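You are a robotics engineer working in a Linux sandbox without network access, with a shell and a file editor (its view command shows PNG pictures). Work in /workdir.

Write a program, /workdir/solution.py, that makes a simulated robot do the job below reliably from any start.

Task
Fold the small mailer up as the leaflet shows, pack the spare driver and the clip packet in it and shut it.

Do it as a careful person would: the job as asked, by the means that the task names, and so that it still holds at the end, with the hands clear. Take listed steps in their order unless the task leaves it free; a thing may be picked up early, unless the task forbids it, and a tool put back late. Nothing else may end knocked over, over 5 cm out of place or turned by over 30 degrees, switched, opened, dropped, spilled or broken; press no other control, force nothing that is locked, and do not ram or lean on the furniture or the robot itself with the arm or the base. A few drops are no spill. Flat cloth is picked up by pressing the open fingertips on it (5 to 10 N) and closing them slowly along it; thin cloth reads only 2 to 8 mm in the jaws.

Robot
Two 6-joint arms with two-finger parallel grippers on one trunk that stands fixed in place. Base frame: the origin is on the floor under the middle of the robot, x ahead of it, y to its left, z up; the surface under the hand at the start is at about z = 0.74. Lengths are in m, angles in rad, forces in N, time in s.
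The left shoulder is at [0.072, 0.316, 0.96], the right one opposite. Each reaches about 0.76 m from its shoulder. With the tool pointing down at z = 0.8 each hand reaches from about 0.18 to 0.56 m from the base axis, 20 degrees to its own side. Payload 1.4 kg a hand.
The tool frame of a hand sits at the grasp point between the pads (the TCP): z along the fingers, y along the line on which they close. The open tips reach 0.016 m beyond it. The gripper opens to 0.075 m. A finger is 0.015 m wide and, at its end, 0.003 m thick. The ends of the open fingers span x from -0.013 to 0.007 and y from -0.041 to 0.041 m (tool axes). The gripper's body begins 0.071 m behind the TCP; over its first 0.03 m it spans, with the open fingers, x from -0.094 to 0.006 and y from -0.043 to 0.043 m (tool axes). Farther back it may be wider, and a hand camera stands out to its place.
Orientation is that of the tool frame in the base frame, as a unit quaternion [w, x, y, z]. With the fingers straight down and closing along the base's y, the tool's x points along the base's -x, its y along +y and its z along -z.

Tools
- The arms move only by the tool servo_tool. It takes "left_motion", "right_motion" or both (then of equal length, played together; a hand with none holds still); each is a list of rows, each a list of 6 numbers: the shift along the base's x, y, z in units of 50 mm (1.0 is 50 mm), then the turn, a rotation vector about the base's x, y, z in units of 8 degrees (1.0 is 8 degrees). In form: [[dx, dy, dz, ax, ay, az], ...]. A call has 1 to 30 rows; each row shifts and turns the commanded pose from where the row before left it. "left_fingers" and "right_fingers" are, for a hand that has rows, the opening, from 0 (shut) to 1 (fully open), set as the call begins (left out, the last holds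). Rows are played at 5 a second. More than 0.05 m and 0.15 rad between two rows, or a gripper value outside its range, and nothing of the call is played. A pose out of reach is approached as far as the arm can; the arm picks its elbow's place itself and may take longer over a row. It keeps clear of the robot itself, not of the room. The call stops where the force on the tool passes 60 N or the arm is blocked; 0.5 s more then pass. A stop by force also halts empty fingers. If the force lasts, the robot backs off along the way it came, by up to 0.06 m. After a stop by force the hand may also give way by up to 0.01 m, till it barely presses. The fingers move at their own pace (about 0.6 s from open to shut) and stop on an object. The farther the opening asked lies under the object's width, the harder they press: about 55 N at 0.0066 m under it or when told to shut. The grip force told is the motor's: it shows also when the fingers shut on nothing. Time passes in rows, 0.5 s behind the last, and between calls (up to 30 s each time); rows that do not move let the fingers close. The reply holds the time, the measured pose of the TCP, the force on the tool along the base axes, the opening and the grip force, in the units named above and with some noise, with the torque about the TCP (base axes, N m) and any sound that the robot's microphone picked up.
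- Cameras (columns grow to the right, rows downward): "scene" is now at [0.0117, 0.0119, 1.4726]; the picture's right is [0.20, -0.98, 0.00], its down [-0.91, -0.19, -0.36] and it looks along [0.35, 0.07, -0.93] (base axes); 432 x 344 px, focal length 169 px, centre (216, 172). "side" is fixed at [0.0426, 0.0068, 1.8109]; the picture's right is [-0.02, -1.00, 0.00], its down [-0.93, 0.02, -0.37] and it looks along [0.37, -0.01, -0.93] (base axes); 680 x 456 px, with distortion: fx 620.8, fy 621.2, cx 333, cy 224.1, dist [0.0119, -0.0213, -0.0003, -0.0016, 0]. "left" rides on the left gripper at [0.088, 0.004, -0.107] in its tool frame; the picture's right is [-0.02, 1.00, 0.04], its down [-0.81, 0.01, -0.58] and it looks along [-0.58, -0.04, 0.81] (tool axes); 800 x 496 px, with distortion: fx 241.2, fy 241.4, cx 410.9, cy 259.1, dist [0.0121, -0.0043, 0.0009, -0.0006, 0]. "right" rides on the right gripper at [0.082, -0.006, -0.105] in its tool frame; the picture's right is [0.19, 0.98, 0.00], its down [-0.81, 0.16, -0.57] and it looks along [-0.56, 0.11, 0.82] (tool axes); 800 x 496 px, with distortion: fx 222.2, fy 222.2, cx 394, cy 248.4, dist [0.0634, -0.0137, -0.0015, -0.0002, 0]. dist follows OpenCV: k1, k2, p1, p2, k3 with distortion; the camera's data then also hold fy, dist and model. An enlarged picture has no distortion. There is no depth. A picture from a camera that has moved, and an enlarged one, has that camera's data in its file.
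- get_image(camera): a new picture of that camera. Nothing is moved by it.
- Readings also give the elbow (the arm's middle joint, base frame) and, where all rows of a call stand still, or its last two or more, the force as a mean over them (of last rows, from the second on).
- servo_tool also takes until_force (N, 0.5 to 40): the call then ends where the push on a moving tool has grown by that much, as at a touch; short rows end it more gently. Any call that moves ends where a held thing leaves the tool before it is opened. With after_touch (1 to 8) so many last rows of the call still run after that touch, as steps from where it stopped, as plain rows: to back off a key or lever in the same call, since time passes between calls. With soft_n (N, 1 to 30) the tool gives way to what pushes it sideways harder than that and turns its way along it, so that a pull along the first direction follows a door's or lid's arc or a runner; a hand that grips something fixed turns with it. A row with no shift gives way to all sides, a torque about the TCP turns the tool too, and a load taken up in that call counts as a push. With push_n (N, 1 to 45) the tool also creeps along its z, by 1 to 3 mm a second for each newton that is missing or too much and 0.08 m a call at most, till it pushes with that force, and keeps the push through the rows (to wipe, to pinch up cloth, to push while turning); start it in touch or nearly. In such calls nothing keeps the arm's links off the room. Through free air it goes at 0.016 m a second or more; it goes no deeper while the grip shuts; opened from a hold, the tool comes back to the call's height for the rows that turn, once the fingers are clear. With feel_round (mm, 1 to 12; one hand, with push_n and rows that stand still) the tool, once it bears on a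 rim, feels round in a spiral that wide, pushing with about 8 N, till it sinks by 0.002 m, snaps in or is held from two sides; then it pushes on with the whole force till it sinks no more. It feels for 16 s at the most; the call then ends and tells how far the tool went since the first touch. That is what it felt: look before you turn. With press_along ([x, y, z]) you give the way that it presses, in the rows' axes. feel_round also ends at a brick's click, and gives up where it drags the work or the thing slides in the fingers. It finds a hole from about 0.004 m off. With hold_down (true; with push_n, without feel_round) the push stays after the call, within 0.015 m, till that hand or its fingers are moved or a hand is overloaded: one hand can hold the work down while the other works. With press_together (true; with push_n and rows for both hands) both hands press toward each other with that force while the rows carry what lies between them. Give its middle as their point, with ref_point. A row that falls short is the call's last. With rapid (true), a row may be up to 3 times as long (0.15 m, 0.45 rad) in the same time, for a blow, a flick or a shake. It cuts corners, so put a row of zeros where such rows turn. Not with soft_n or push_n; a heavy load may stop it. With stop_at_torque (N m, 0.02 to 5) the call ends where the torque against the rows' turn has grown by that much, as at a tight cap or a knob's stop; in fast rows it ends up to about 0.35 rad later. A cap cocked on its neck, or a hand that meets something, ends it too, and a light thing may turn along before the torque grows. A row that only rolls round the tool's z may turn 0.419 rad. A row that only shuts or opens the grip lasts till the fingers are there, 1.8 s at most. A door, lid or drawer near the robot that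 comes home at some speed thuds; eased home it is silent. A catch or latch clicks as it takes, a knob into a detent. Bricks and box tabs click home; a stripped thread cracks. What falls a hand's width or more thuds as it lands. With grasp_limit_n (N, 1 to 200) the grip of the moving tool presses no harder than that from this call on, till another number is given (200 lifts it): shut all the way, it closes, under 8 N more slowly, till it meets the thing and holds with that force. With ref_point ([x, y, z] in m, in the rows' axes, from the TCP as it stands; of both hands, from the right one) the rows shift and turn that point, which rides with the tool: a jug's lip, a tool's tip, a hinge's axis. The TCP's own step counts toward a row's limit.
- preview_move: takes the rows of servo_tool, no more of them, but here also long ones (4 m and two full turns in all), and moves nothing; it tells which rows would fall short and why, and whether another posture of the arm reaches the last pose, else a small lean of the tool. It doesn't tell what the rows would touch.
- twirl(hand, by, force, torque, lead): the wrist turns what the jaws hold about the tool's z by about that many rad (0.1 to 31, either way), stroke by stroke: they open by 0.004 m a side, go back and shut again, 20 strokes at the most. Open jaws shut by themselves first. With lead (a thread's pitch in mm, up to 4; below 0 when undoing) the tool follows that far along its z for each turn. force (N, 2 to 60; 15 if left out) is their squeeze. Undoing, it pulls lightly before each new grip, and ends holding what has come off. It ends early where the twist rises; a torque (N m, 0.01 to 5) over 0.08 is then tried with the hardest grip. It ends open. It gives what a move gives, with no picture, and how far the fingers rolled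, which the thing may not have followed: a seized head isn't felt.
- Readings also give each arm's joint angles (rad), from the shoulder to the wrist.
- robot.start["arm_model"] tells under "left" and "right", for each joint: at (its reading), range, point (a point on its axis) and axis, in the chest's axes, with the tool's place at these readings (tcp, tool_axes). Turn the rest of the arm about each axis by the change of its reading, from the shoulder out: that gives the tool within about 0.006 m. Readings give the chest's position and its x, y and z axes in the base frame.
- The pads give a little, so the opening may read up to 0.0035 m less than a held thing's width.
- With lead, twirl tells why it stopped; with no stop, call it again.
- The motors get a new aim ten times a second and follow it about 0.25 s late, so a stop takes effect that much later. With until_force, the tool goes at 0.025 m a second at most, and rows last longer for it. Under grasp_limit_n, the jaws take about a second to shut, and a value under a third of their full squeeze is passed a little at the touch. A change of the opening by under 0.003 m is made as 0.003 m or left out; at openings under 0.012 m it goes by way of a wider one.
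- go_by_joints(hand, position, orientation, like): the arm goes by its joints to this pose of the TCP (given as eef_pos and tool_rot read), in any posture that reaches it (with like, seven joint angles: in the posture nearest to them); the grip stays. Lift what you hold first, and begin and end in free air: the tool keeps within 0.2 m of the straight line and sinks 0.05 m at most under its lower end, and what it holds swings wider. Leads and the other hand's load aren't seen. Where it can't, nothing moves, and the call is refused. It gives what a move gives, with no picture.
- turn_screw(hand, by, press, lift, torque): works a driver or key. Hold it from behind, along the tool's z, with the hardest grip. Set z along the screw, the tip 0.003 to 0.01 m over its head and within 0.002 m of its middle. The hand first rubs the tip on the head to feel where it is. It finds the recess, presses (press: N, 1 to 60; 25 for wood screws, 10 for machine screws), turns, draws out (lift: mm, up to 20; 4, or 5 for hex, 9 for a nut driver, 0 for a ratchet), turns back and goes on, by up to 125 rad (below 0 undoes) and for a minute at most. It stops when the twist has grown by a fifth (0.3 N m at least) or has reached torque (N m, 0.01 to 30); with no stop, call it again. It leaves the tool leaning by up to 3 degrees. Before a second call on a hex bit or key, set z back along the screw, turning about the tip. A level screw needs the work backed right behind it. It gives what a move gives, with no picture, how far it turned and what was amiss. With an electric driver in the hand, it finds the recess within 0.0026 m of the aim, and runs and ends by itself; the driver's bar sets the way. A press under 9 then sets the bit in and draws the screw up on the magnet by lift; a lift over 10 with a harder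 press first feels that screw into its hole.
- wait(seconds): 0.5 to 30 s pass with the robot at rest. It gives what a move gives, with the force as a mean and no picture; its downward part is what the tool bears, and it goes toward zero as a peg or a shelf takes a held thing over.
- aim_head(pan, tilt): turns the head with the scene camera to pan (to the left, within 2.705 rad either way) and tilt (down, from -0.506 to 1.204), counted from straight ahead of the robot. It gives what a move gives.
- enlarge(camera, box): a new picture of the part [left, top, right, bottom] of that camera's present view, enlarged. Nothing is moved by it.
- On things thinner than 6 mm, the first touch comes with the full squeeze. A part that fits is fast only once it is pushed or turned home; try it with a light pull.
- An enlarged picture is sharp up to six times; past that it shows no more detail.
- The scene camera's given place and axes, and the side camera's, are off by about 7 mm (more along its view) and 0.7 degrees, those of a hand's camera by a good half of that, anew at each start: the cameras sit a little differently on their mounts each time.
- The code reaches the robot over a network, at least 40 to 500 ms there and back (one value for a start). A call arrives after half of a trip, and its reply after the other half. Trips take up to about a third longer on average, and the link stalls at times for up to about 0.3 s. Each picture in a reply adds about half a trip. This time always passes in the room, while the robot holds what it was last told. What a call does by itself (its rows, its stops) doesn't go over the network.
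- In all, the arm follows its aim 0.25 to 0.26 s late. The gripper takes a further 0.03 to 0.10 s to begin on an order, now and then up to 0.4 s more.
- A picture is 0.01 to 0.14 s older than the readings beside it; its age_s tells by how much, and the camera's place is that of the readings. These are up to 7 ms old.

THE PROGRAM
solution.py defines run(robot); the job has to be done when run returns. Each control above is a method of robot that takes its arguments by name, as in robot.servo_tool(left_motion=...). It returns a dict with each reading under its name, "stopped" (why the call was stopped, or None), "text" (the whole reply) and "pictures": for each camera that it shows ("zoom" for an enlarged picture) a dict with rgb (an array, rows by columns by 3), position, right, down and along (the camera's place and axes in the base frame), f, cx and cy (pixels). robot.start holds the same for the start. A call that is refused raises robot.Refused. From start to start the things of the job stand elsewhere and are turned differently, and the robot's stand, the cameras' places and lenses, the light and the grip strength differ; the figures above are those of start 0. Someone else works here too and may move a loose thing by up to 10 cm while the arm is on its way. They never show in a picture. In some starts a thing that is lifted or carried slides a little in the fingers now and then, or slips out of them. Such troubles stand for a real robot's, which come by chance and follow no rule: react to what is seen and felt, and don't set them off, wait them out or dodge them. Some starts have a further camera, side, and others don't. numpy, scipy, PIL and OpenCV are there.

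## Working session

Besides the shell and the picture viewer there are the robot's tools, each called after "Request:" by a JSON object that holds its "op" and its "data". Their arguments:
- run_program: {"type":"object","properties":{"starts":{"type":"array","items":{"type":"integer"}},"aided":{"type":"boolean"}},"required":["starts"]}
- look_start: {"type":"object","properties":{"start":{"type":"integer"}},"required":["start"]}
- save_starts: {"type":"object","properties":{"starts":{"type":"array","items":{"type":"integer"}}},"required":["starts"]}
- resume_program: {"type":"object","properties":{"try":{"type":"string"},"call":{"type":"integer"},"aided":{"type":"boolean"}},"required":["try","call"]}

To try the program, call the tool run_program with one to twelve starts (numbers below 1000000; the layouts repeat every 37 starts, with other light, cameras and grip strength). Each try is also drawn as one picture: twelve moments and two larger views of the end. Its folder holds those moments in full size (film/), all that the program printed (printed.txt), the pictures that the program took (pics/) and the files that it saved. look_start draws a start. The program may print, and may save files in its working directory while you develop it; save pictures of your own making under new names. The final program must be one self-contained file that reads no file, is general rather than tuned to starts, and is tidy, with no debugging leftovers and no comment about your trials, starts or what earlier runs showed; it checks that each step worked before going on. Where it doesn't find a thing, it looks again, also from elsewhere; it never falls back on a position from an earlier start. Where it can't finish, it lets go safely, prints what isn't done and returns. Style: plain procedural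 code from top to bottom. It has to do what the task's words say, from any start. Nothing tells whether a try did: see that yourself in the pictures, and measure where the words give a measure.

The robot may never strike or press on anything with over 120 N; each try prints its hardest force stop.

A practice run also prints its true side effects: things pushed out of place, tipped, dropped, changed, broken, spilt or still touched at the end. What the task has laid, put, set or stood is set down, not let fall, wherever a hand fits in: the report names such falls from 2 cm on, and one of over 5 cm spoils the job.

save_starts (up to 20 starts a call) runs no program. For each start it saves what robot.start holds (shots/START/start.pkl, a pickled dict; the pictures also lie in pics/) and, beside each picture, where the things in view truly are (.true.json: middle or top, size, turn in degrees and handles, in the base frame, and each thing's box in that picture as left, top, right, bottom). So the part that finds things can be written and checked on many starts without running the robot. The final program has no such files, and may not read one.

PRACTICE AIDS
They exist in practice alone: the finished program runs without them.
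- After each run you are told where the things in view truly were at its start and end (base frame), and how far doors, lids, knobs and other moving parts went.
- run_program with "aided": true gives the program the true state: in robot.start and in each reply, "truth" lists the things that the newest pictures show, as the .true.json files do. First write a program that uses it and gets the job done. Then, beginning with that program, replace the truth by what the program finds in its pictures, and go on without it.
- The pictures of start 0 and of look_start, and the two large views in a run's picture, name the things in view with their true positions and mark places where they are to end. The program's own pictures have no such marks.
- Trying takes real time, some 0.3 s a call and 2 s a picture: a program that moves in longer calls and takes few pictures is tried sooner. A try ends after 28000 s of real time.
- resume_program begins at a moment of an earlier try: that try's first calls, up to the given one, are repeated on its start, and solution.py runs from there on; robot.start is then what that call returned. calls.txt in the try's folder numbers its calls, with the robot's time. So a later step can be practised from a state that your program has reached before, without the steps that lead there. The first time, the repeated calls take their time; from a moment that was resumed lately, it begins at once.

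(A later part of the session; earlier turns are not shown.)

```bash
cd /workdir; ls dev; cat dev/mk.sh dev/st.sh dev/l.sh dev/last.sh
```

```text
clear.py
dry.py
e1.py
e2.py
e3.py
e4.py
e5.py
e6.py
e7.py
e8.py
e9.py
ecal.py
f1.py
f2.py
f3.py
f4.py
f5.py
f6.py
f7.py
g1.py
g2.py
g3.py
geo.py
k1.py
k1_4.pkl
k2.py
kin.py
l.sh
last.sh
lay.py
lib0.py
mail.py
mk.sh
mont.py
p1.py
plan.py
rect.py
st.py
st.sh
st14.py
st16.py
st6.py
steps.py
tips.py
util.py
vis0.py
cd /workdir; cat dev/{lib0,vis0,kin,mail,clear,steps,st}.py dev/$1.py > solution.py; python3 dev/dry.py
cd /workdir; d=$(ls -d runs/$1* | tail -1); grep "^MARK $2" $d/log.txt | tail -1 | tee >(cut -c1-30 >&2) | sed 's/^.*STATE=/STATE=/; s/np.float64//g' > dev/st.py; echo $d
cd /workdir; d=$(ls -d runs/* | tail -1); sed 's/STATE=.*//; s/box \[ *-\?0\. *-\?0\.\] -\?0\.[0-4] *//; s/  */ /g' $d/log.txt | cut -c1-200
cd /workdir; d=$(ls -d runs/* | tail -1); bash dev/l.sh; rm -f v/a.png; python3 dev/mont.py v/a.png ${2:-2} ${3:-500} $(ls -v $d/pics/*.png | tail -${1:-4})
```

```bash
cd /workdir; cat dev/lib0.py dev/kin.py
```

```text
import numpy as np, cv2, pickle, time
from scipy.spatial.transform import Rotation as Rot
np.set_printoptions(precision=4,suppress=True,linewidth=200)
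S={}
LOG=[]
def log(*a):
    with open('log.txt','a') as f: print(*a,file=f)
def pose(p,R):
    T=np.eye(4); T[:3,:3]=R; T[:3,3]=p; return T
def rot(v): return Rot.from_rotvec(np.array(v,float)).as_matrix()
def rvec(R): return Rot.from_matrix(R).as_rotvec()
def read(r,h):
    q=r[h+'_tool_rot']; return pose(r[h+'_eef_pos'],Rot.from_quat([q[1],q[2],q[3],q[0]]).as_matrix())
def init(robot):
    S['robot']=robot; S['r']=robot.start; S['n']=0
    S['cmd']={h:read(robot.start,h) for h in ('left','right')}
    LOG.append(('start',{},strip(robot.start),None))
def strip(r):
    d={k:v for k,v in r.items() if k!='pictures'}
    d['pictures']={c:{k:v for k,v in p.items() if k!='rgb'} for c,p in r.get('pictures',{}).items()}
    return d
def call(name,**k):
    r=getattr(S['robot'],name)(**k); S['n']+=1
    if 'left_eef_pos' in r: S['r']=r
    LOG.append((name,k,strip(r),{h:S['cmd'][h].copy() for h in S['cmd']}))
    if r.get('stopped'): S['cmd']={h:read(r,h) for h in S['cmd']}
    S['last']=r
    for l in r['text'].split('\n'):
        if name not in('enlarge','preview_move') and not l.startswith(('left_','right_','chest','head','clock','taken','left joints allow','right joints allow')): log('TEXT',S['n'],l[:160])
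    return r
def save(): pickle.dump(LOG,open('log.pkl','wb'))
def rows_to(A,B,n):
    d=np.r_[(B[:3,3]-A[:3,3])/0.05,rvec(B[:3,:3]@A[:3,:3].T)/np.radians(8)]/n
    return [d.tolist()]*n
def move(paths,step=0.03,astep=0.12,rest=0,**kw):
    paths={h:(p if isinstance(p,list) else [p]) for h,p in paths.items()}
    rows={h:[] for h in paths}
    for i in range(max(len(p) for p in paths.values())):
        tg={h:p[min(i,len(p)-1)] for h,p in paths.items()}
        n=max(max(np.linalg.norm(tg[h][:3,3]-S['cmd'][h][:3,3])/step,np.linalg.norm(rvec(tg[h][:3,:3]@S['cmd'][h][:3,:3].T))/astep) for h in tg)
        n=max(1,int(np.ceil(n-1e-6)))
        for h in tg:
            rows[h]+=rows_to(S['cmd'][h],tg[h],n); S['cmd'][h]=tg[h].copy()
    for h in rows: rows[h]+=[[0]*6]*rest
    N=len(rows[h])
    for a in range(0,N,30):
        r=call('servo_tool',**{h+'_motion':rows[h][a:a+30] for h in rows},**kw)
        if r['stopped']: break
        if 'out of reach' in r['text']: raise SystemExit
    return r
DOWN=np.diag([-1.,1,-1])
def tool(az,lean,roll=0):
    # fingers point toward azimuth az, leaning from straight down; roll 0: camera under/behind
    return rot([0,0,np.radians(az)])@rot([0,-np.radians(lean),0])@DOWN@rot([0,0,np.radians(roll)])
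def truth(r=None):
    r=r or S.get('last') or S['r']
    return {t['name'].replace('small mailer ','').replace('small ',''):t for t in r['truth']}
def angles(r=None):
    return {k:t['now'] for k,t in truth(r).items() if 'now' in t and abs(t['now'])>0.5}
def boxT():
    m=truth()['mailer']; return pose(m['centre'],rot([0,0,np.radians(m['yaw'])]))
def project(c,P):
    d=np.atleast_2d(P)-c['position']; x=d@np.array(c['right'])/(d@np.array(c['along'])); y=d@np.array(c['down'])/(d@np.array(c['along']))
    return np.c_[c['cx']+c['f']*x,c['cy']+c.get('fy',c['f'])*y]
def zoom(cam,P,size,c=None):
    c=c or S.get(cam) or S['robot'].start['pictures'][cam]
    u,v=project(c,np.array(P))[0]; H,W=c['rgb'].shape[:2]
    w=size*c['f']/np.linalg.norm(np.array(P)-c['position'])/2; hh=w*H/W
    u=np.clip(u,w,W-w); v=np.clip(v,hh,H-hh)
    return call('enlarge',camera=cam,box=[int(u-w),int(v-hh),int(u+w),int(v+hh)])
SIDE={'left':1,'right':-1}
LIMITS=np.array([[-2.58,2.58],[-1.53,2.05],[0.33,3.05],[-1.53,1.53],[-1.53,1.53],[-2.05,2.05]])
def rot(v):
    return cv2.Rodrigues(np.array(v,float))[0]
def rx(a): c,s=np.cos(a),np.sin(a); return np.array([[1,0,0],[0,c,-s],[0,s,c]])
def ry(a): c,s=np.cos(a),np.sin(a); return np.array([[c,0,s],[0,1,0],[-s,0,c]])
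def rz(a): c,s=np.cos(a),np.sin(a); return np.array([[c,-s,0],[s,c,0],[0,0,1]])
def chain(h,q):
    p0=np.array([.06,.3*SIDE[h],.96]); R=rz(q[0]); n=R[:,1]
    p1=p0+.02*R[:,0]; p2=p1+.264*(R@ry(q[1]))[:,2]; p3=p2+.2523*(R@ry(q[1]+q[2]-.2402))[:,2]
    R=R@ry(q[1]+q[2]+q[3]); a4=R[:,0]; p4=p3+.074*R[:,2]
    R=R@rx(q[4])@rz(q[5])
    return pose(p4+R@[.044,0,.1662],R),np.array([p0,p1,p2,p3,p4,p4]),np.array([[0,0,1],n,n,n,a4,R[:,2]])
def joints(h,T):
    w=T[:3,3]-T[:3,:3]@[.044,0,.1662]-[.06,.3*SIDE[h],.96]
    q0=np.arctan2(w[1],w[0]); R=rz(-q0)@T[:3,:3]
    pitch=np.arctan2(R[0,2],R[2,2])%(2*np.pi); q4=-np.arcsin(np.clip(R[1,2],-1,1)); q5=np.arctan2(R[1,0],R[1,1])
    r=np.hypot(w[0],w[1])-.02-.074*np.sin(pitch); z=w[2]-.074*np.cos(pitch)
    e=np.arccos(np.clip((r*r+z*z-.264**2-.2523**2)/(2*.264*.2523),-1,1))
    q1=np.arctan2(r,z)-np.arctan2(.2523*np.sin(e),.264+.2523*np.cos(e))
    return np.array([q0,q1,e+.2402,pitch-q1-e-.2402,q4,q5])
def margin(h,T):
    q=joints(h,T); return min((q-LIMITS[:,0]).min(),(LIMITS[:,1]-q).min())
def weight_torques(h,q):
    T,P,A=chain(h,q); g=P[4]+.04*A[5]
    C=np.array([(P[1]+P[2])/2,(P[2]+P[3])/2,(P[3]+P[4])/2,g,.7*g+.3*T[:3,3]]); W=9.8*np.array([1.3,1,.45,.4,.6])
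    out=np.zeros(6)
    for j in range(1,6):
        m=W[j-1:]@(C[j-1:]-P[j]); out[j]=m[0]*A[j][1]-m[1]*A[j][0]
    return out
CAL_SD=np.r_[[.012]*3,[.035]*3,[.005]*3,[.007]*3,.001,.001,.003,.003,[.004]*3,[.006]*3]
CAL0=np.r_[np.zeros(12),.001,.0018,.0055,.0055,np.zeros(6)]
def true_of(h,T,y=None,pre=None):
    y=S['cal'][h] if y is None else y
    if pre is None:
        q=joints(h,T); pre=q,weight_torques(h,q),inv(chain(h,q)[0])@T
    q,g,rest=pre
    o=np.array([.06,.3*SIDE[h],.92]); R=rot(y[9:12])
    return pose(y[6:9]+o-R@o,R)@chain(h,q+y[:6]+np.r_[0,y[12:16],0]*g)[0]@rest
def cmd_of(h,T):
    C=T
    for _ in range(3): C=C@inv(true_of(h,C))@T
    return C
FLEX=np.array([.001,.001,.0018,.0055,.0055,.0055])
def where(h):
    T=read(S['r'],h); y=S['cal'][h].copy(); y[:6]-=FLEX*KP*(joints(h,S['cmd'][h])-joints(h,T))
    return true_of(h,T,y)
def hand(p,az,lean,roll=0,at=(0,0,0)):
    R=tool(az,lean,roll); return pose((np.array(p,float)-R@(np.array(at,float)+[0,0,17.5]))/1000,R)
def tip(h,at=(0,0,0)): return ap(inv(S['B'])@where(h),(np.array(at)+[0,0,17.5])/1000)*1000
KP=np.array([80,80,80,10,10,10.])
def aim(h,w):
    T,F,at=(w+((0,0,0),))[:3] if isinstance(w,tuple) else (w,None,None)
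    C=cmd_of(h,S['B']@T)
    if F is not None:
        q=joints(h,C); _,P,A=chain(h,q)
        C=chain(h,q+np.cross(A,ap(C,np.add(at,[0,0,16])/1000)-P)@(S['B'][:3,:3]@F)*(1/KP+FLEX))[0]
    return C
def resume(robot,st):
    init(robot); S['B']=np.array(st['B']); S['cal']={h:np.array(st['cal'][h]) for h in SIDE}; S['cmd']={h:np.array(st['cmd'][h]) for h in SIDE}
    S['side']=call('get_image',camera='side')['pictures']['side']
    S['scene']=call('get_image',camera='scene')['pictures']['scene']
def sind(a): return np.sin(np.radians(a))
def cosd(a): return np.cos(np.radians(a))
def go(paths,**kw):
    P={h:[aim(h,T) for T in (p if isinstance(p,list) else [p])] for h,p in paths.items()}
    G=S.setdefault('gap',{h:S['r'][h+'_finger_gap'] for h in SIDE})
    for h in P:
        if h+'_fingers' in kw: G[h]=kw[h+'_fingers']*.075
        m=[margin(h,T) for T in P[h]]
        if min(m)<.02: log('REACH',S['n']+1,h,np.argmin(m),round(min(m),2),joints(h,P[h][np.argmin(m)]).round(2))
        m=[body_gap(h,T,G[h]) for T in P[h]]
        if min(m)<.022: log('BODY',S['n']+1,h,np.argmin(m),round(min(m)*1000))
    Q={h:[aim(h,T[0] if isinstance(T,tuple) else T) for T in (p if isinstance(p,list) else [p])] for h,p in paths.items()}
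    N=S.setdefault('nom',dict(S['cmd'])) if 'DRY' in globals() else {h:read(S['r'],h) for h in SIDE}
    m=[arm_gap(*[Q[h][min(i,len(Q[h])-1)] if h in Q else N[h] for h in SIDE],G['left'],G['right']) for i in range(max(map(len,Q.values())))]
    m2=[arm_gap(*[T if k==h else N[k] for k in SIDE],G['left'],G['right']) for h in P for T in P[h]]
    if min(m+m2)<.015: log('ARMS',S['n']+1,np.argmin(m),round(min(m)*1000),'cmd',np.argmin(m2),round(min(m2)*1000))
    for h in Q:
        N[h]=Q[h][-1]; z=[]
        for T in Q[h]:
            C,r=balls(h,true_of(h,T),G[h]); z.append((C[:,2]-r)[8:].min()-S['B'][2,3])
        if min(z)<0: log('TABLE',S['n']+1,h,np.argmin(z),round(min(z)*1000))
    return move(P,**kw)
def at(p,cam,lx=0,ly=0,off=(0,0,0)):
    R=rot(np.radians([-ly,lx,0]))@rz(np.radians(cam))@np.diag([1.,-1,-1])
    return pose((np.array(p,float)-R@np.add(off,[0,0,17.5]))/1000,R)
OTHER={'left':'right','right':'left'}
def mirror(w):
    if isinstance(w,list): return [mirror(v) for v in w]
    if isinstance(w,tuple): return (mirror(w[0]),np.multiply(w[1],[-1,1,1]))+tuple(np.multiply(v,[1,-1,1]) for v in w[2:])
    return np.diag([-1.,1,1,1])@w@np.diag([1.,-1,1,1])
def act(h,path=None,other=None,jaws=None,ojaws=None,**kw):
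    """poses are written for h = left and mirrored for the right hand"""
    P={k:p if h=='left' else mirror(p) for k,p in ((h,path),(OTHER[h],other)) if p is not None}
    if jaws is not None: kw[h+'_fingers']=jaws/75
    if ojaws is not None: kw[OTHER[h]+'_fingers']=ojaws/75
    return go(P,**kw)
TIPF=np.array([[.0055,-.001,.015],[.0055,.001,.015]])
def find_tips(c,M,gap):
    lum=cv2.GaussianBlur(c['rgb'].astype(np.float32).mean(2),(0,0),.7); out=[]
    for s in (-1,1):
        p=pix(c,ap(M,[[.005,s*(gap/2+.001),.015],[.0,s*(gap/2+.002),.0]])); d=p[0]-p[1]; d/=np.linalg.norm(d); e=np.array([d[1],-d[0]])
        k=c['f']/250
        a=np.arange(-30,22,.25)*k; b=np.arange(-24,24,.25)*k
        im=samp(lum,p[0]+a[:,None,None]*d+b[None,:,None]*e)
        lo=np.percentile(im[:60],8); hi=np.median(im[130:])
        if hi-lo<20 or im[170:].std()>12: return None
        n,lab=cv2.connectedComponents((im<(lo+hi)/2).astype(np.uint8))
        if not lab[0].any(): return None
        m=lab==np.bincount(lab[0][lab[0]>0]).argmax()
        i,j=np.nonzero(m); t=i>=i.max()-4
        out.append(p[0]+a[i.max()]*d+b[j[t]].mean()*e)
    return np.array(out)
def observe_flat(h):
    c=call('get_image',camera=h)['pictures'][h]; T=read(S['r'],h); X=inv(T)@camT(c)
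    M,(P,e,n),res=fit_flat(c,inv(where(h)@X@tw(S['cal'][h][16:]))@S['B'])
    f=lambda x: np.sum((pix(c,ap(tw(x)@M,P))-e)*n,1)
    Jm=np.array([(f(d*1e-5)-f(np.zeros(6)))/1e-5 for d in np.eye(6)]).T
    cov=inv(Jm.T@Jm)*1.0+np.diag([.0002]*3+[.0008]*3)**2
    q=joints(h,T); g=S['r'][h+'_finger_gap']
    o=dict(h=h,T=T,X=X,M=M,W=np.linalg.cholesky(inv(cov)).T,pre=(q,weight_torques(h,q),inv(chain(h,q)[0])@T),tips=find_tips(c,inv(X),g),gap=g,c={k:c[k] for k in ('f','fy','cx','cy','dist')})
    log('flat',h,len(P),res,None if o['tips'] is None else o['tips'].ravel())
    return o
def calibrate(obs):
    B0=S['B']
    tp={h:np.median([o['tips'] for o in obs if o['h']==h and o['tips'] is not None],0) for h in SIDE}
    def res(x):
        B=B0@tw([*x[:3],0,0,x[3]]); out=[x[:4]/[.02,.02,.01,.05]]
        for h,y in zip(SIDE,(x[4:26],x[26:])):
            out.append(y/CAL_SD); y=y+CAL0; K=tw(y[16:])
            for o in obs:
                if o['h']==h:
                    D=inv(true_of(h,o['T'],y,o['pre'])@o['X']@K)@B@inv(o['M'])
                    out.append(o['W']@np.r_[D[:3,3],D[2,1],D[0,2],D[1,0]]); k=o
            out.append((pix(k['c'],ap(inv(k['X']@K),TIPF+np.outer([-1,1],[0,k['gap']/2,0])))-tp[h]).ravel()/.4)
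        return np.concatenate(out)
    r=least_squares(res,np.zeros(48),x_scale=.01,max_nfev=6)
    S['B']=B0@tw([*r.x[:3],0,0,r.x[3]]); S['cal']={'left':r.x[4:26]+CAL0,'right':r.x[26:]+CAL0}
    log('cal cost',r.cost,len(r.fun),r.x[:4])
def state():
    return 'STATE='+repr({'B':S['B'].tolist(),'cal':{h:S['cal'][h].tolist() for h in SIDE},'cmd':{h:S['cmd'][h].tolist() for h in SIDE}})
def show(*hs):
    for h in hs:
        T=read(S['r'],h); C=S['cmd'][h]; m=truth(S['r'])['mailer'] if 'truth' in S['r'] else {'centre':0,'yaw':0,'tilt':0}
        log(S['n'],h[0],'tip',tip(h,S.get('at',{}).get(h,(0,0,0))).round(1),'F',(np.array(S['r'].get(h+'_mean force',S['r'][h+'_force']))@S['B'][:3,:3]).round(1),m['centre'],m['yaw'],m['tilt'],angles(S['r']) if 'truth' in S['r'] else '')
def snap(p=(0,0,30),size=.4,cam='side'): return zoom(cam,ap(S['B'],np.array(p)/1000),size)
def push(h):
    T=read(S['r'],h); q=joints(h,T); _,P,A=chain(h,q); w=1/np.array([.5,.5,.5,.06,.06,.06])
    return np.linalg.lstsq(np.cross(A,ap(T,[0,0,.016])-P)*w[:,None],KP*(joints(h,S['cmd'][h])-q)*w,rcond=None)[0]@S['B'][:3,:3]
def balls(h,T,gap=.075,rail=.038):
    q=joints(h,T); _,P,A=chain(h,q); g=gap/2
    L=[(0,s*(g+.001),.010,.006) for s in (-1,1)]+[(-.006,s*(g+.003),-.008,.011) for s in (-1,1)]+[(x,s*(g+.007),-.03,.012) for s in (-1,1) for x in (-.005,-.028)]+[(x,s*(g+.01),-.055,.016) for s in (-1,1) for x in (-.01,-.035,-.06)]
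    L+=[(x,y,-.085,.024) for x in (-.015,-.044,-.073) for y in (-rail,0,rail)]+[(-.044,0,z,.032) for z in (-.11,-.135,-.166)]+[(.02,0,-.11,.016),(.05,0,-.115,.016),(.085,0,-.115,.018)]
    L=np.array(L)
    return np.r_[ap(T,L[:,:3]),[P[3],(P[3]+P[4])/2]+[P[3]+(P[2]-P[3])*t for t in (.2,.4,.6,.8,1)]],np.r_[L[:,3],.04,.035,[.035]*4,.045]
def body_gap(h,T,gap=.075):
    C,r=balls(h,T,gap)
    return (np.hypot(np.maximum(C[:,0]-.15,0),np.maximum(C[:,2]-.85,0))-r).min()
def arm_gap(Tl,Tr,gl=.075,gr=.075):
    (A,a),(B,b)=balls('left',Tl,gl),balls('right',Tr,gr)
    return (np.linalg.norm(A[:,None]-B,axis=2)-a[:,None]-b).min()
```

```bash
cd /workdir; cat dev/mail.py dev/clear.py dev/steps.py dev/f7.py dev/plan.py dev/p1.py
```

```text
# panel: parent, hinge point (flat, mm), direction away from the hinge
PANELS={'front':('floor',(0,-51.5),(0,-1)),'back':('floor',(0,51.5),(0,1)),'lid':('back',(0,109.4),(0,1)),'tuck':('lid',(0,209),(0,1))}
for n,s in (('L',-1),('R',1)):
    PANELS.update({'fear'+n:('front',(84.8*s,-81),(s,0)),'bear'+n:('back',(84.8*s,81),(s,0)),'outer'+n:('floor',(88.3*s,0),(s,0)),'top'+n:('outer'+n,(146.4*s,0),(s,0)),'inner'+n:('top'+n,(153*s,0),(s,0)),'wing'+n:('lid',(77*s,157.5),(s,0))})
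TN={'front wall':'front','back wall':'back','lid':'lid','tuck flap':'tuck'}
for n,w in (('L','left'),('R','right')):
    TN.update({w+' front ear':'fear'+n,w+' back ear':'bear'+n,w+' outer wall':'outer'+n,w+' wall top':'top'+n,w+' inner wall':'inner'+n,w+' lid wing':'wing'+n})
def panel(name,A):
    if name=='floor': return np.eye(4)
    parent,p,d=PANELS[name]; R=rot(np.radians(A.get(name,0))*np.array([d[1],-d[0],0])); p=np.array([*p,0])
    return panel(parent,A)@pose(p-R@p,R)
def tang():
    S.setdefault('A',{}).update({TN[k]:t['now'] for k,t in truth().items() if 'now' in t}); return S['A']
def truebox():
    t=truth(); A=tang(); B=boxT(); P=[(0,0)]; Q=[t['mailer']['centre'][:2]]
    for k,v in t.items():
        if 'pivot' in v and all(p=='floor' or any(TN.get(j)==p for j in t) for p in [PANELS[TN[k]][0]]) and TN[k][:4] not in('wing','tuck'):
            P.append(ap(panel(TN[k],A),[*PANELS[TN[k]][1],0])[:2]/1000); Q.append(v['pivot'][:2])
    P=np.array(P)@[1,1j]; Q=np.array(Q)@[1,1j]
    z=np.sum((Q-Q.mean())*np.conj(P-P.mean()))+.003*(B[0,0]+1j*B[1,0]); z/=abs(z); c=Q.mean()-z*P.mean()
    return pose([c.real,c.imag,S.setdefault('tz',B[2,3])],rz(np.angle(z)))
def retruth():
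    B=S['G']@truebox(); D=inv(S['B'])@B; S['B']=B
    if np.abs(D[:2,3]).max()>.001 or abs(D[1,0])>.01: log('moved',(D[:2,3]*1000).round(1),round(np.degrees(D[1,0]),1))
def state():
    return 'STATE='+repr({'A':S.get('A',{}),'tz':float(S['tz']),'gap':S['gap'],'G':S['G'].tolist(),'B':S['B'].tolist(),'cal':{h:S['cal'][h].tolist() for h in SIDE},'cmd':{h:S['cmd'][h].tolist() for h in SIDE},'n':S['n']})
def resume(robot,st):
    init(robot); S.update(st); S['G']=np.array(st['G']); S['B']=np.array(st['B']); S['cal']={h:np.array(st['cal'][h]) for h in SIDE}; S['cmd']={h:np.array(st['cmd'][h]) for h in SIDE}
    S['scene']=call('get_image',camera='scene')['pictures']['scene']
def mark(name): log('MARK',name,S['n'],state())
def show(*hs):
    old=dict(S.get('shown',{})); A=tang(); S['shown']=dict(A); D=inv(S['B'])@S['G']@truebox()
    log(S['n'],*[f"{h[0]} {tip(h,S.get('at',{}).get(h,(0,0,0))).round(1)} F{(np.array(S['r'].get(h+'_mean force',S['r'][h+'_force']))@S['B'][:3,:3]).round(1)} g{S['r'][h+'_finger_gap']*1000:.1f}" for h in hs],
        'box',(D[:2,3]*1000).round(),round(np.degrees(D[1,0]),1),truth()['mailer']['tilt'] or '',' '.join(f'{k}={v}' for k,v in A.items() if abs(v-old.get(k,0))>.6))
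def snap(p=(0,0,30),size=.4,cam='scene'): return zoom(cam,ap(S['B'],np.array(p)/1000),size)
def on(name,A,x,y,z=0): return ap(panel(name,A),[x,y,z])
def normal(name,A): return panel(name,A)[:3,2]
def _polys():
    sym=lambda L:L+[(-x,y) for x,y in L[::-1]]
    P={'floor':sym([(88,-51),(88,51)]),'front':sym([(84.8,-109.4),(84.8,-51.5)]),'back':sym([(84.8,51.5),(84.8,109.4)]),'lid':sym([(77,109.4),(77,209)]),'tuck':sym([(72.4,209),(72.4,242),(66,254),(53,260.7)])}
    for n,s in (('L',-1),('R',1)):
        e=[(84.8,54.8),(132,54.8),(132,91),(106.8,105.8),(85,107.2)]
        for k,L in {'bear':e,'fear':[(x,-y) for x,y in e],'outer':[(88.3,-52.9),(146.4,-52.9),(146.4,52.9),(88.3,52.9)],'top':[(146.4,-48.7),(153,-48.5),(153,48.5),(146.4,48.7)],'inner':[(153,-48.5),(208.7,-45.6),(208.7,45.6),(153,48.5)],'wing':[(77,112.3),(92.6,116.7),(110,131.5),(125.9,154.4),(125.9,184.7),(77,202.6)]}.items(): P[k+n]=[(s*x,y) for x,y in L]
    return {k:np.array(v,float) for k,v in P.items()}
POLY=_polys()
def pdist(Q,O):
    d=np.roll(O,-1,0)-O; v=Q[:,None,:2]-O; t=np.clip((v*d).sum(2)/(d*d).sum(1),0,1)
    cr=d[:,0]*v[...,1]-d[:,1]*v[...,0]; inside=(cr>=0).all(1)|(cr<=0).all(1)
    return np.hypot(np.linalg.norm(v-t[...,None]*d,axis=2).min(1)*~inside,Q[:,2])-1.5
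FP=np.array([(x,y,17.5-t) for t in np.arange(10,72,3.) for x in (6,-t*.46,-6-.93*t) for y in (0,np.interp(t,[0,28,70],[2.5,7,24]))])
def clearance(h,W,g,A):
    Bi=inv(S["B"]); C,r=balls(h,W,g/1000,.026); C=ap(Bi,C[14:])*1000; r=r[14:]*1000
    F=ap(Bi@W,np.r_[(FP+[0,g/2,0]),(FP+[0,g/2,0])*[1,-1,1]]/1000)*1000
    f=[(F[:,2].min()+1.5,'table')]; b=[((C[:,2]-r).min()+1.5,'table')]; X=np.r_[F,C]
    for k,O in POLY.items():
        T=panel(k,A)
        if T[2,2]>.999 and abs(T[2,3])<1: continue
        d=pdist((X-T[:3,3])@T[:3,:3],O); f.append((d[:len(F)].min(),k)); b.append(((d[len(F):]-r).min(),k))
    return min(f),min(b)
def up(T,z): return pose([0,0,z/1000],np.eye(3))@T
def press(h,T,F):
    act(h,[up(T,30),up(T,6)]); show(h); act(h,[T,(T,[0,0,-3])],step=.006); show(h); act(h,[(T,[0,0,-f]) for f in (F/3,F*2/3,F)],step=.015); show(h); S['held']=T,F; retruth()
def unpress(h,z=40):
    T,F=S['held']
    act(h,[(T,[0,0,-f]) for f in (F*2/3,F/3,3)],step=.02); show(h)
    act(h,[(T,[0,0,3]),up(T,z)],step=.012); show(h); retruth()
def pry(h,p,d,cam,g,top,N=12,D=34,side=0):
    d=np.array(d); s=np.sign(d@[sind(cam),-cosd(cam)]); e=np.array([cosd(cam),sind(cam)])*side
    def f(l,z,w=0,F=0,n=0): return (at([*p,z],cam,*(d*l+e),(0,-s*(g+w)/2,0)),[*(-d*n),-F],(0,-s*g*(.5 if l<2 else .2),0))
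    S['at']={h:(0,-s*g/2*SIDE[h],0)}
    act(h,[f(3,70),f(3,10)],jaws=g+11,grasp_limit_n=200)
    act(h,[f(3,1),f(3,1,0,5)],step=.006); show(h)
    act(h,[f(3,1,0,5)],jaws=g,rest=1); show(h)
    act(h,[f(3,1,0,D/2),f(3,1,0,D)],step=.015); show(h)
    act(h,[f(3,1,0,D,N/3)],jaws=0,grasp_limit_n=N,rest=3); show(h)
    for a in np.linspace(0,top,5)[1:]:
        act(h,[f(3-b,1,0,D,N/3) for b in (a-top/8,a)],step=.01); show(h)
    call('wait',seconds=2)
    act(h,[f(3-a,1,0,D/2)],jaws=min(75,g+12),grasp_limit_n=200)
    act(h,[f(3-a,1,12),f(8-a,25,12),f(0,80)],step=.02); show(h); retruth(); S['at']={}
def run(robot):
    resume(robot,STATE); h='left'; o='right'
    act(o,mirror(at([60,10,80],180,0,-40)),jaws=0)
    press(o,mirror(at([60,10,2],180,0,-40,(0,-2,0))),18)
    fork=lambda p,l:at(p,180,0,l,(0,37.5,0)); S['at']={h:(0,37.5,0)}
    act(h,[fork([20,290,50],60),fork([20,272,8],69)],jaws=75); show(h)
    act(h,[fork([20,235,3],69),(fork([20,200,4],69),[0,-1,0]),(fork([20,180,6],69),[0,-1.5,.5])],step=.012); show(h)
    def g(a,k=1): B={'back':a}; return fork(on('back',B,20,178,-1.5),np.interp(a,[15,75],[69,38])),normal('back',B)*k*1.5
    for a in (15,30,45,60,75):
        act(h,[g(a-7.5),g(a)],step=.015); show(h)
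    call('wait',seconds=2)
    act(h,[g(a,0) for a in (60,45,33)]+[fork(on('back',{'back':33},20,280,-1.5),60)],step=.025); show(h); mark('back1'); S['at']={}
    unpress(o,20)
    press(o,mirror(at([60,-98,2],170,0,-42,(0,-2,0))),22)
    def f(a,k=1):
        r=np.interp(a,[40,90],[105,60]); B={'back':a}; return at(on('back',B,40,51.5+r,-2.5),180,0,np.interp(a,[90,145],[62,45]),(0,-2,0)),normal('back',B)*k*200/r
    act(h,[at([40,260,60],180,0,62),f(25,0)],jaws=0); show(h)
    for a in (40,60,80,100,120,140):
        act(h,[f(a-10,a/120),f(a,a/120)],step=.015); show(h)
    call('wait',seconds=6); show(h); snap((0,0,60),.5)
    act(h,[f(a,0) for a in (130,110,90,70,55)],step=.02); show(h)
    unpress(o,60); snap((0,0,60),.5)
    mark('back')
import itertools,sys
for f in ('lib0','vis0','kin','mail'): exec(open(f'/workdir/dev/{f}.py').read())
exec(open('/workdir/dev/clear.py').read())
S['cal']={h:np.zeros(22) for h in SIDE}
def place(x,y,yaw): S['B']=pose([x,y,.742],rz(np.radians(yaw)))
def check(h,w,A,g,other=None,og=0):
    T=w[0] if isinstance(w,tuple) else w; W=S['B']@T
    m=margin(h,W)
    if m<0: return {'J':m*100}
    C=aim(h,w) if isinstance(w,tuple) else W
    o={'J':min(m,margin(h,C))*100,'plate':body_gap(h,C,g/1000)*1000-12}
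    c=clearance(h,W,g,A); o.update({'f:'+c[0][1]:c[0][0]*4+8,'b:'+c[1][1]:c[1][0]})
    if other is not None:
        O=S['B']@(other[0] if isinstance(other,tuple) else other)
        o['arm']=min(arm_gap(*((X,O,g/1000,og/1000) if h=='left' else (O,X,og/1000,g/1000))) for X in (W,C))*1000-3
    return o
def score(h,frames,g,other=None,og=0,floor=-1e9):
    out={}
    for fr in frames:
        for k,v in check(h,fr[0],fr[1],fr[2] if len(fr)>2 else g,other,og).items(): out[k]=min(v,out.get(k,1e9))
        if min(out.values())<floor: break
    return out
def fmt(o): return ' '.join(f'{k}={v:.0f}' for k,v in sorted(o.items(),key=lambda t:t[1])[:4])
def search(h,fn,grids,g=0,other=None,og=0,top=3,name=''):
    R=[]; G=list(itertools.product(*grids)); np.random.default_rng(0).shuffle(G)
    for p in G:
        o=score(h,fn(*p),g,other,og,R[top-1][0] if len(R)>=top else -1e9); R.append((min(o.values()),p,o)); R.sort(key=lambda r:-r[0]); R=R[:top]
    for s,p,o in R: print(name,h[0],[int(v) for v in p],fmt(o))
    return R[0][1]
from plan import *
place(.42,-.07,0)
for top in (138,148):
  AA=[{'back':a,'tuck':15,'front':0,'lid':4} for a in (top,120,0)]
  for ys in ((-46,),(-100,)):
    p=search('right',lambda x,y,c,lx,ly:[((at([x,y,1.5],c,lx,ly,(0,0,0)),[0,0,-20]),A) for A in AA],[(-30,-70,70),ys,(150,180,210,240,300,330),(0,-15,-30),(-25,-35,-45,-55)],0,name=f'hold{top}')
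```

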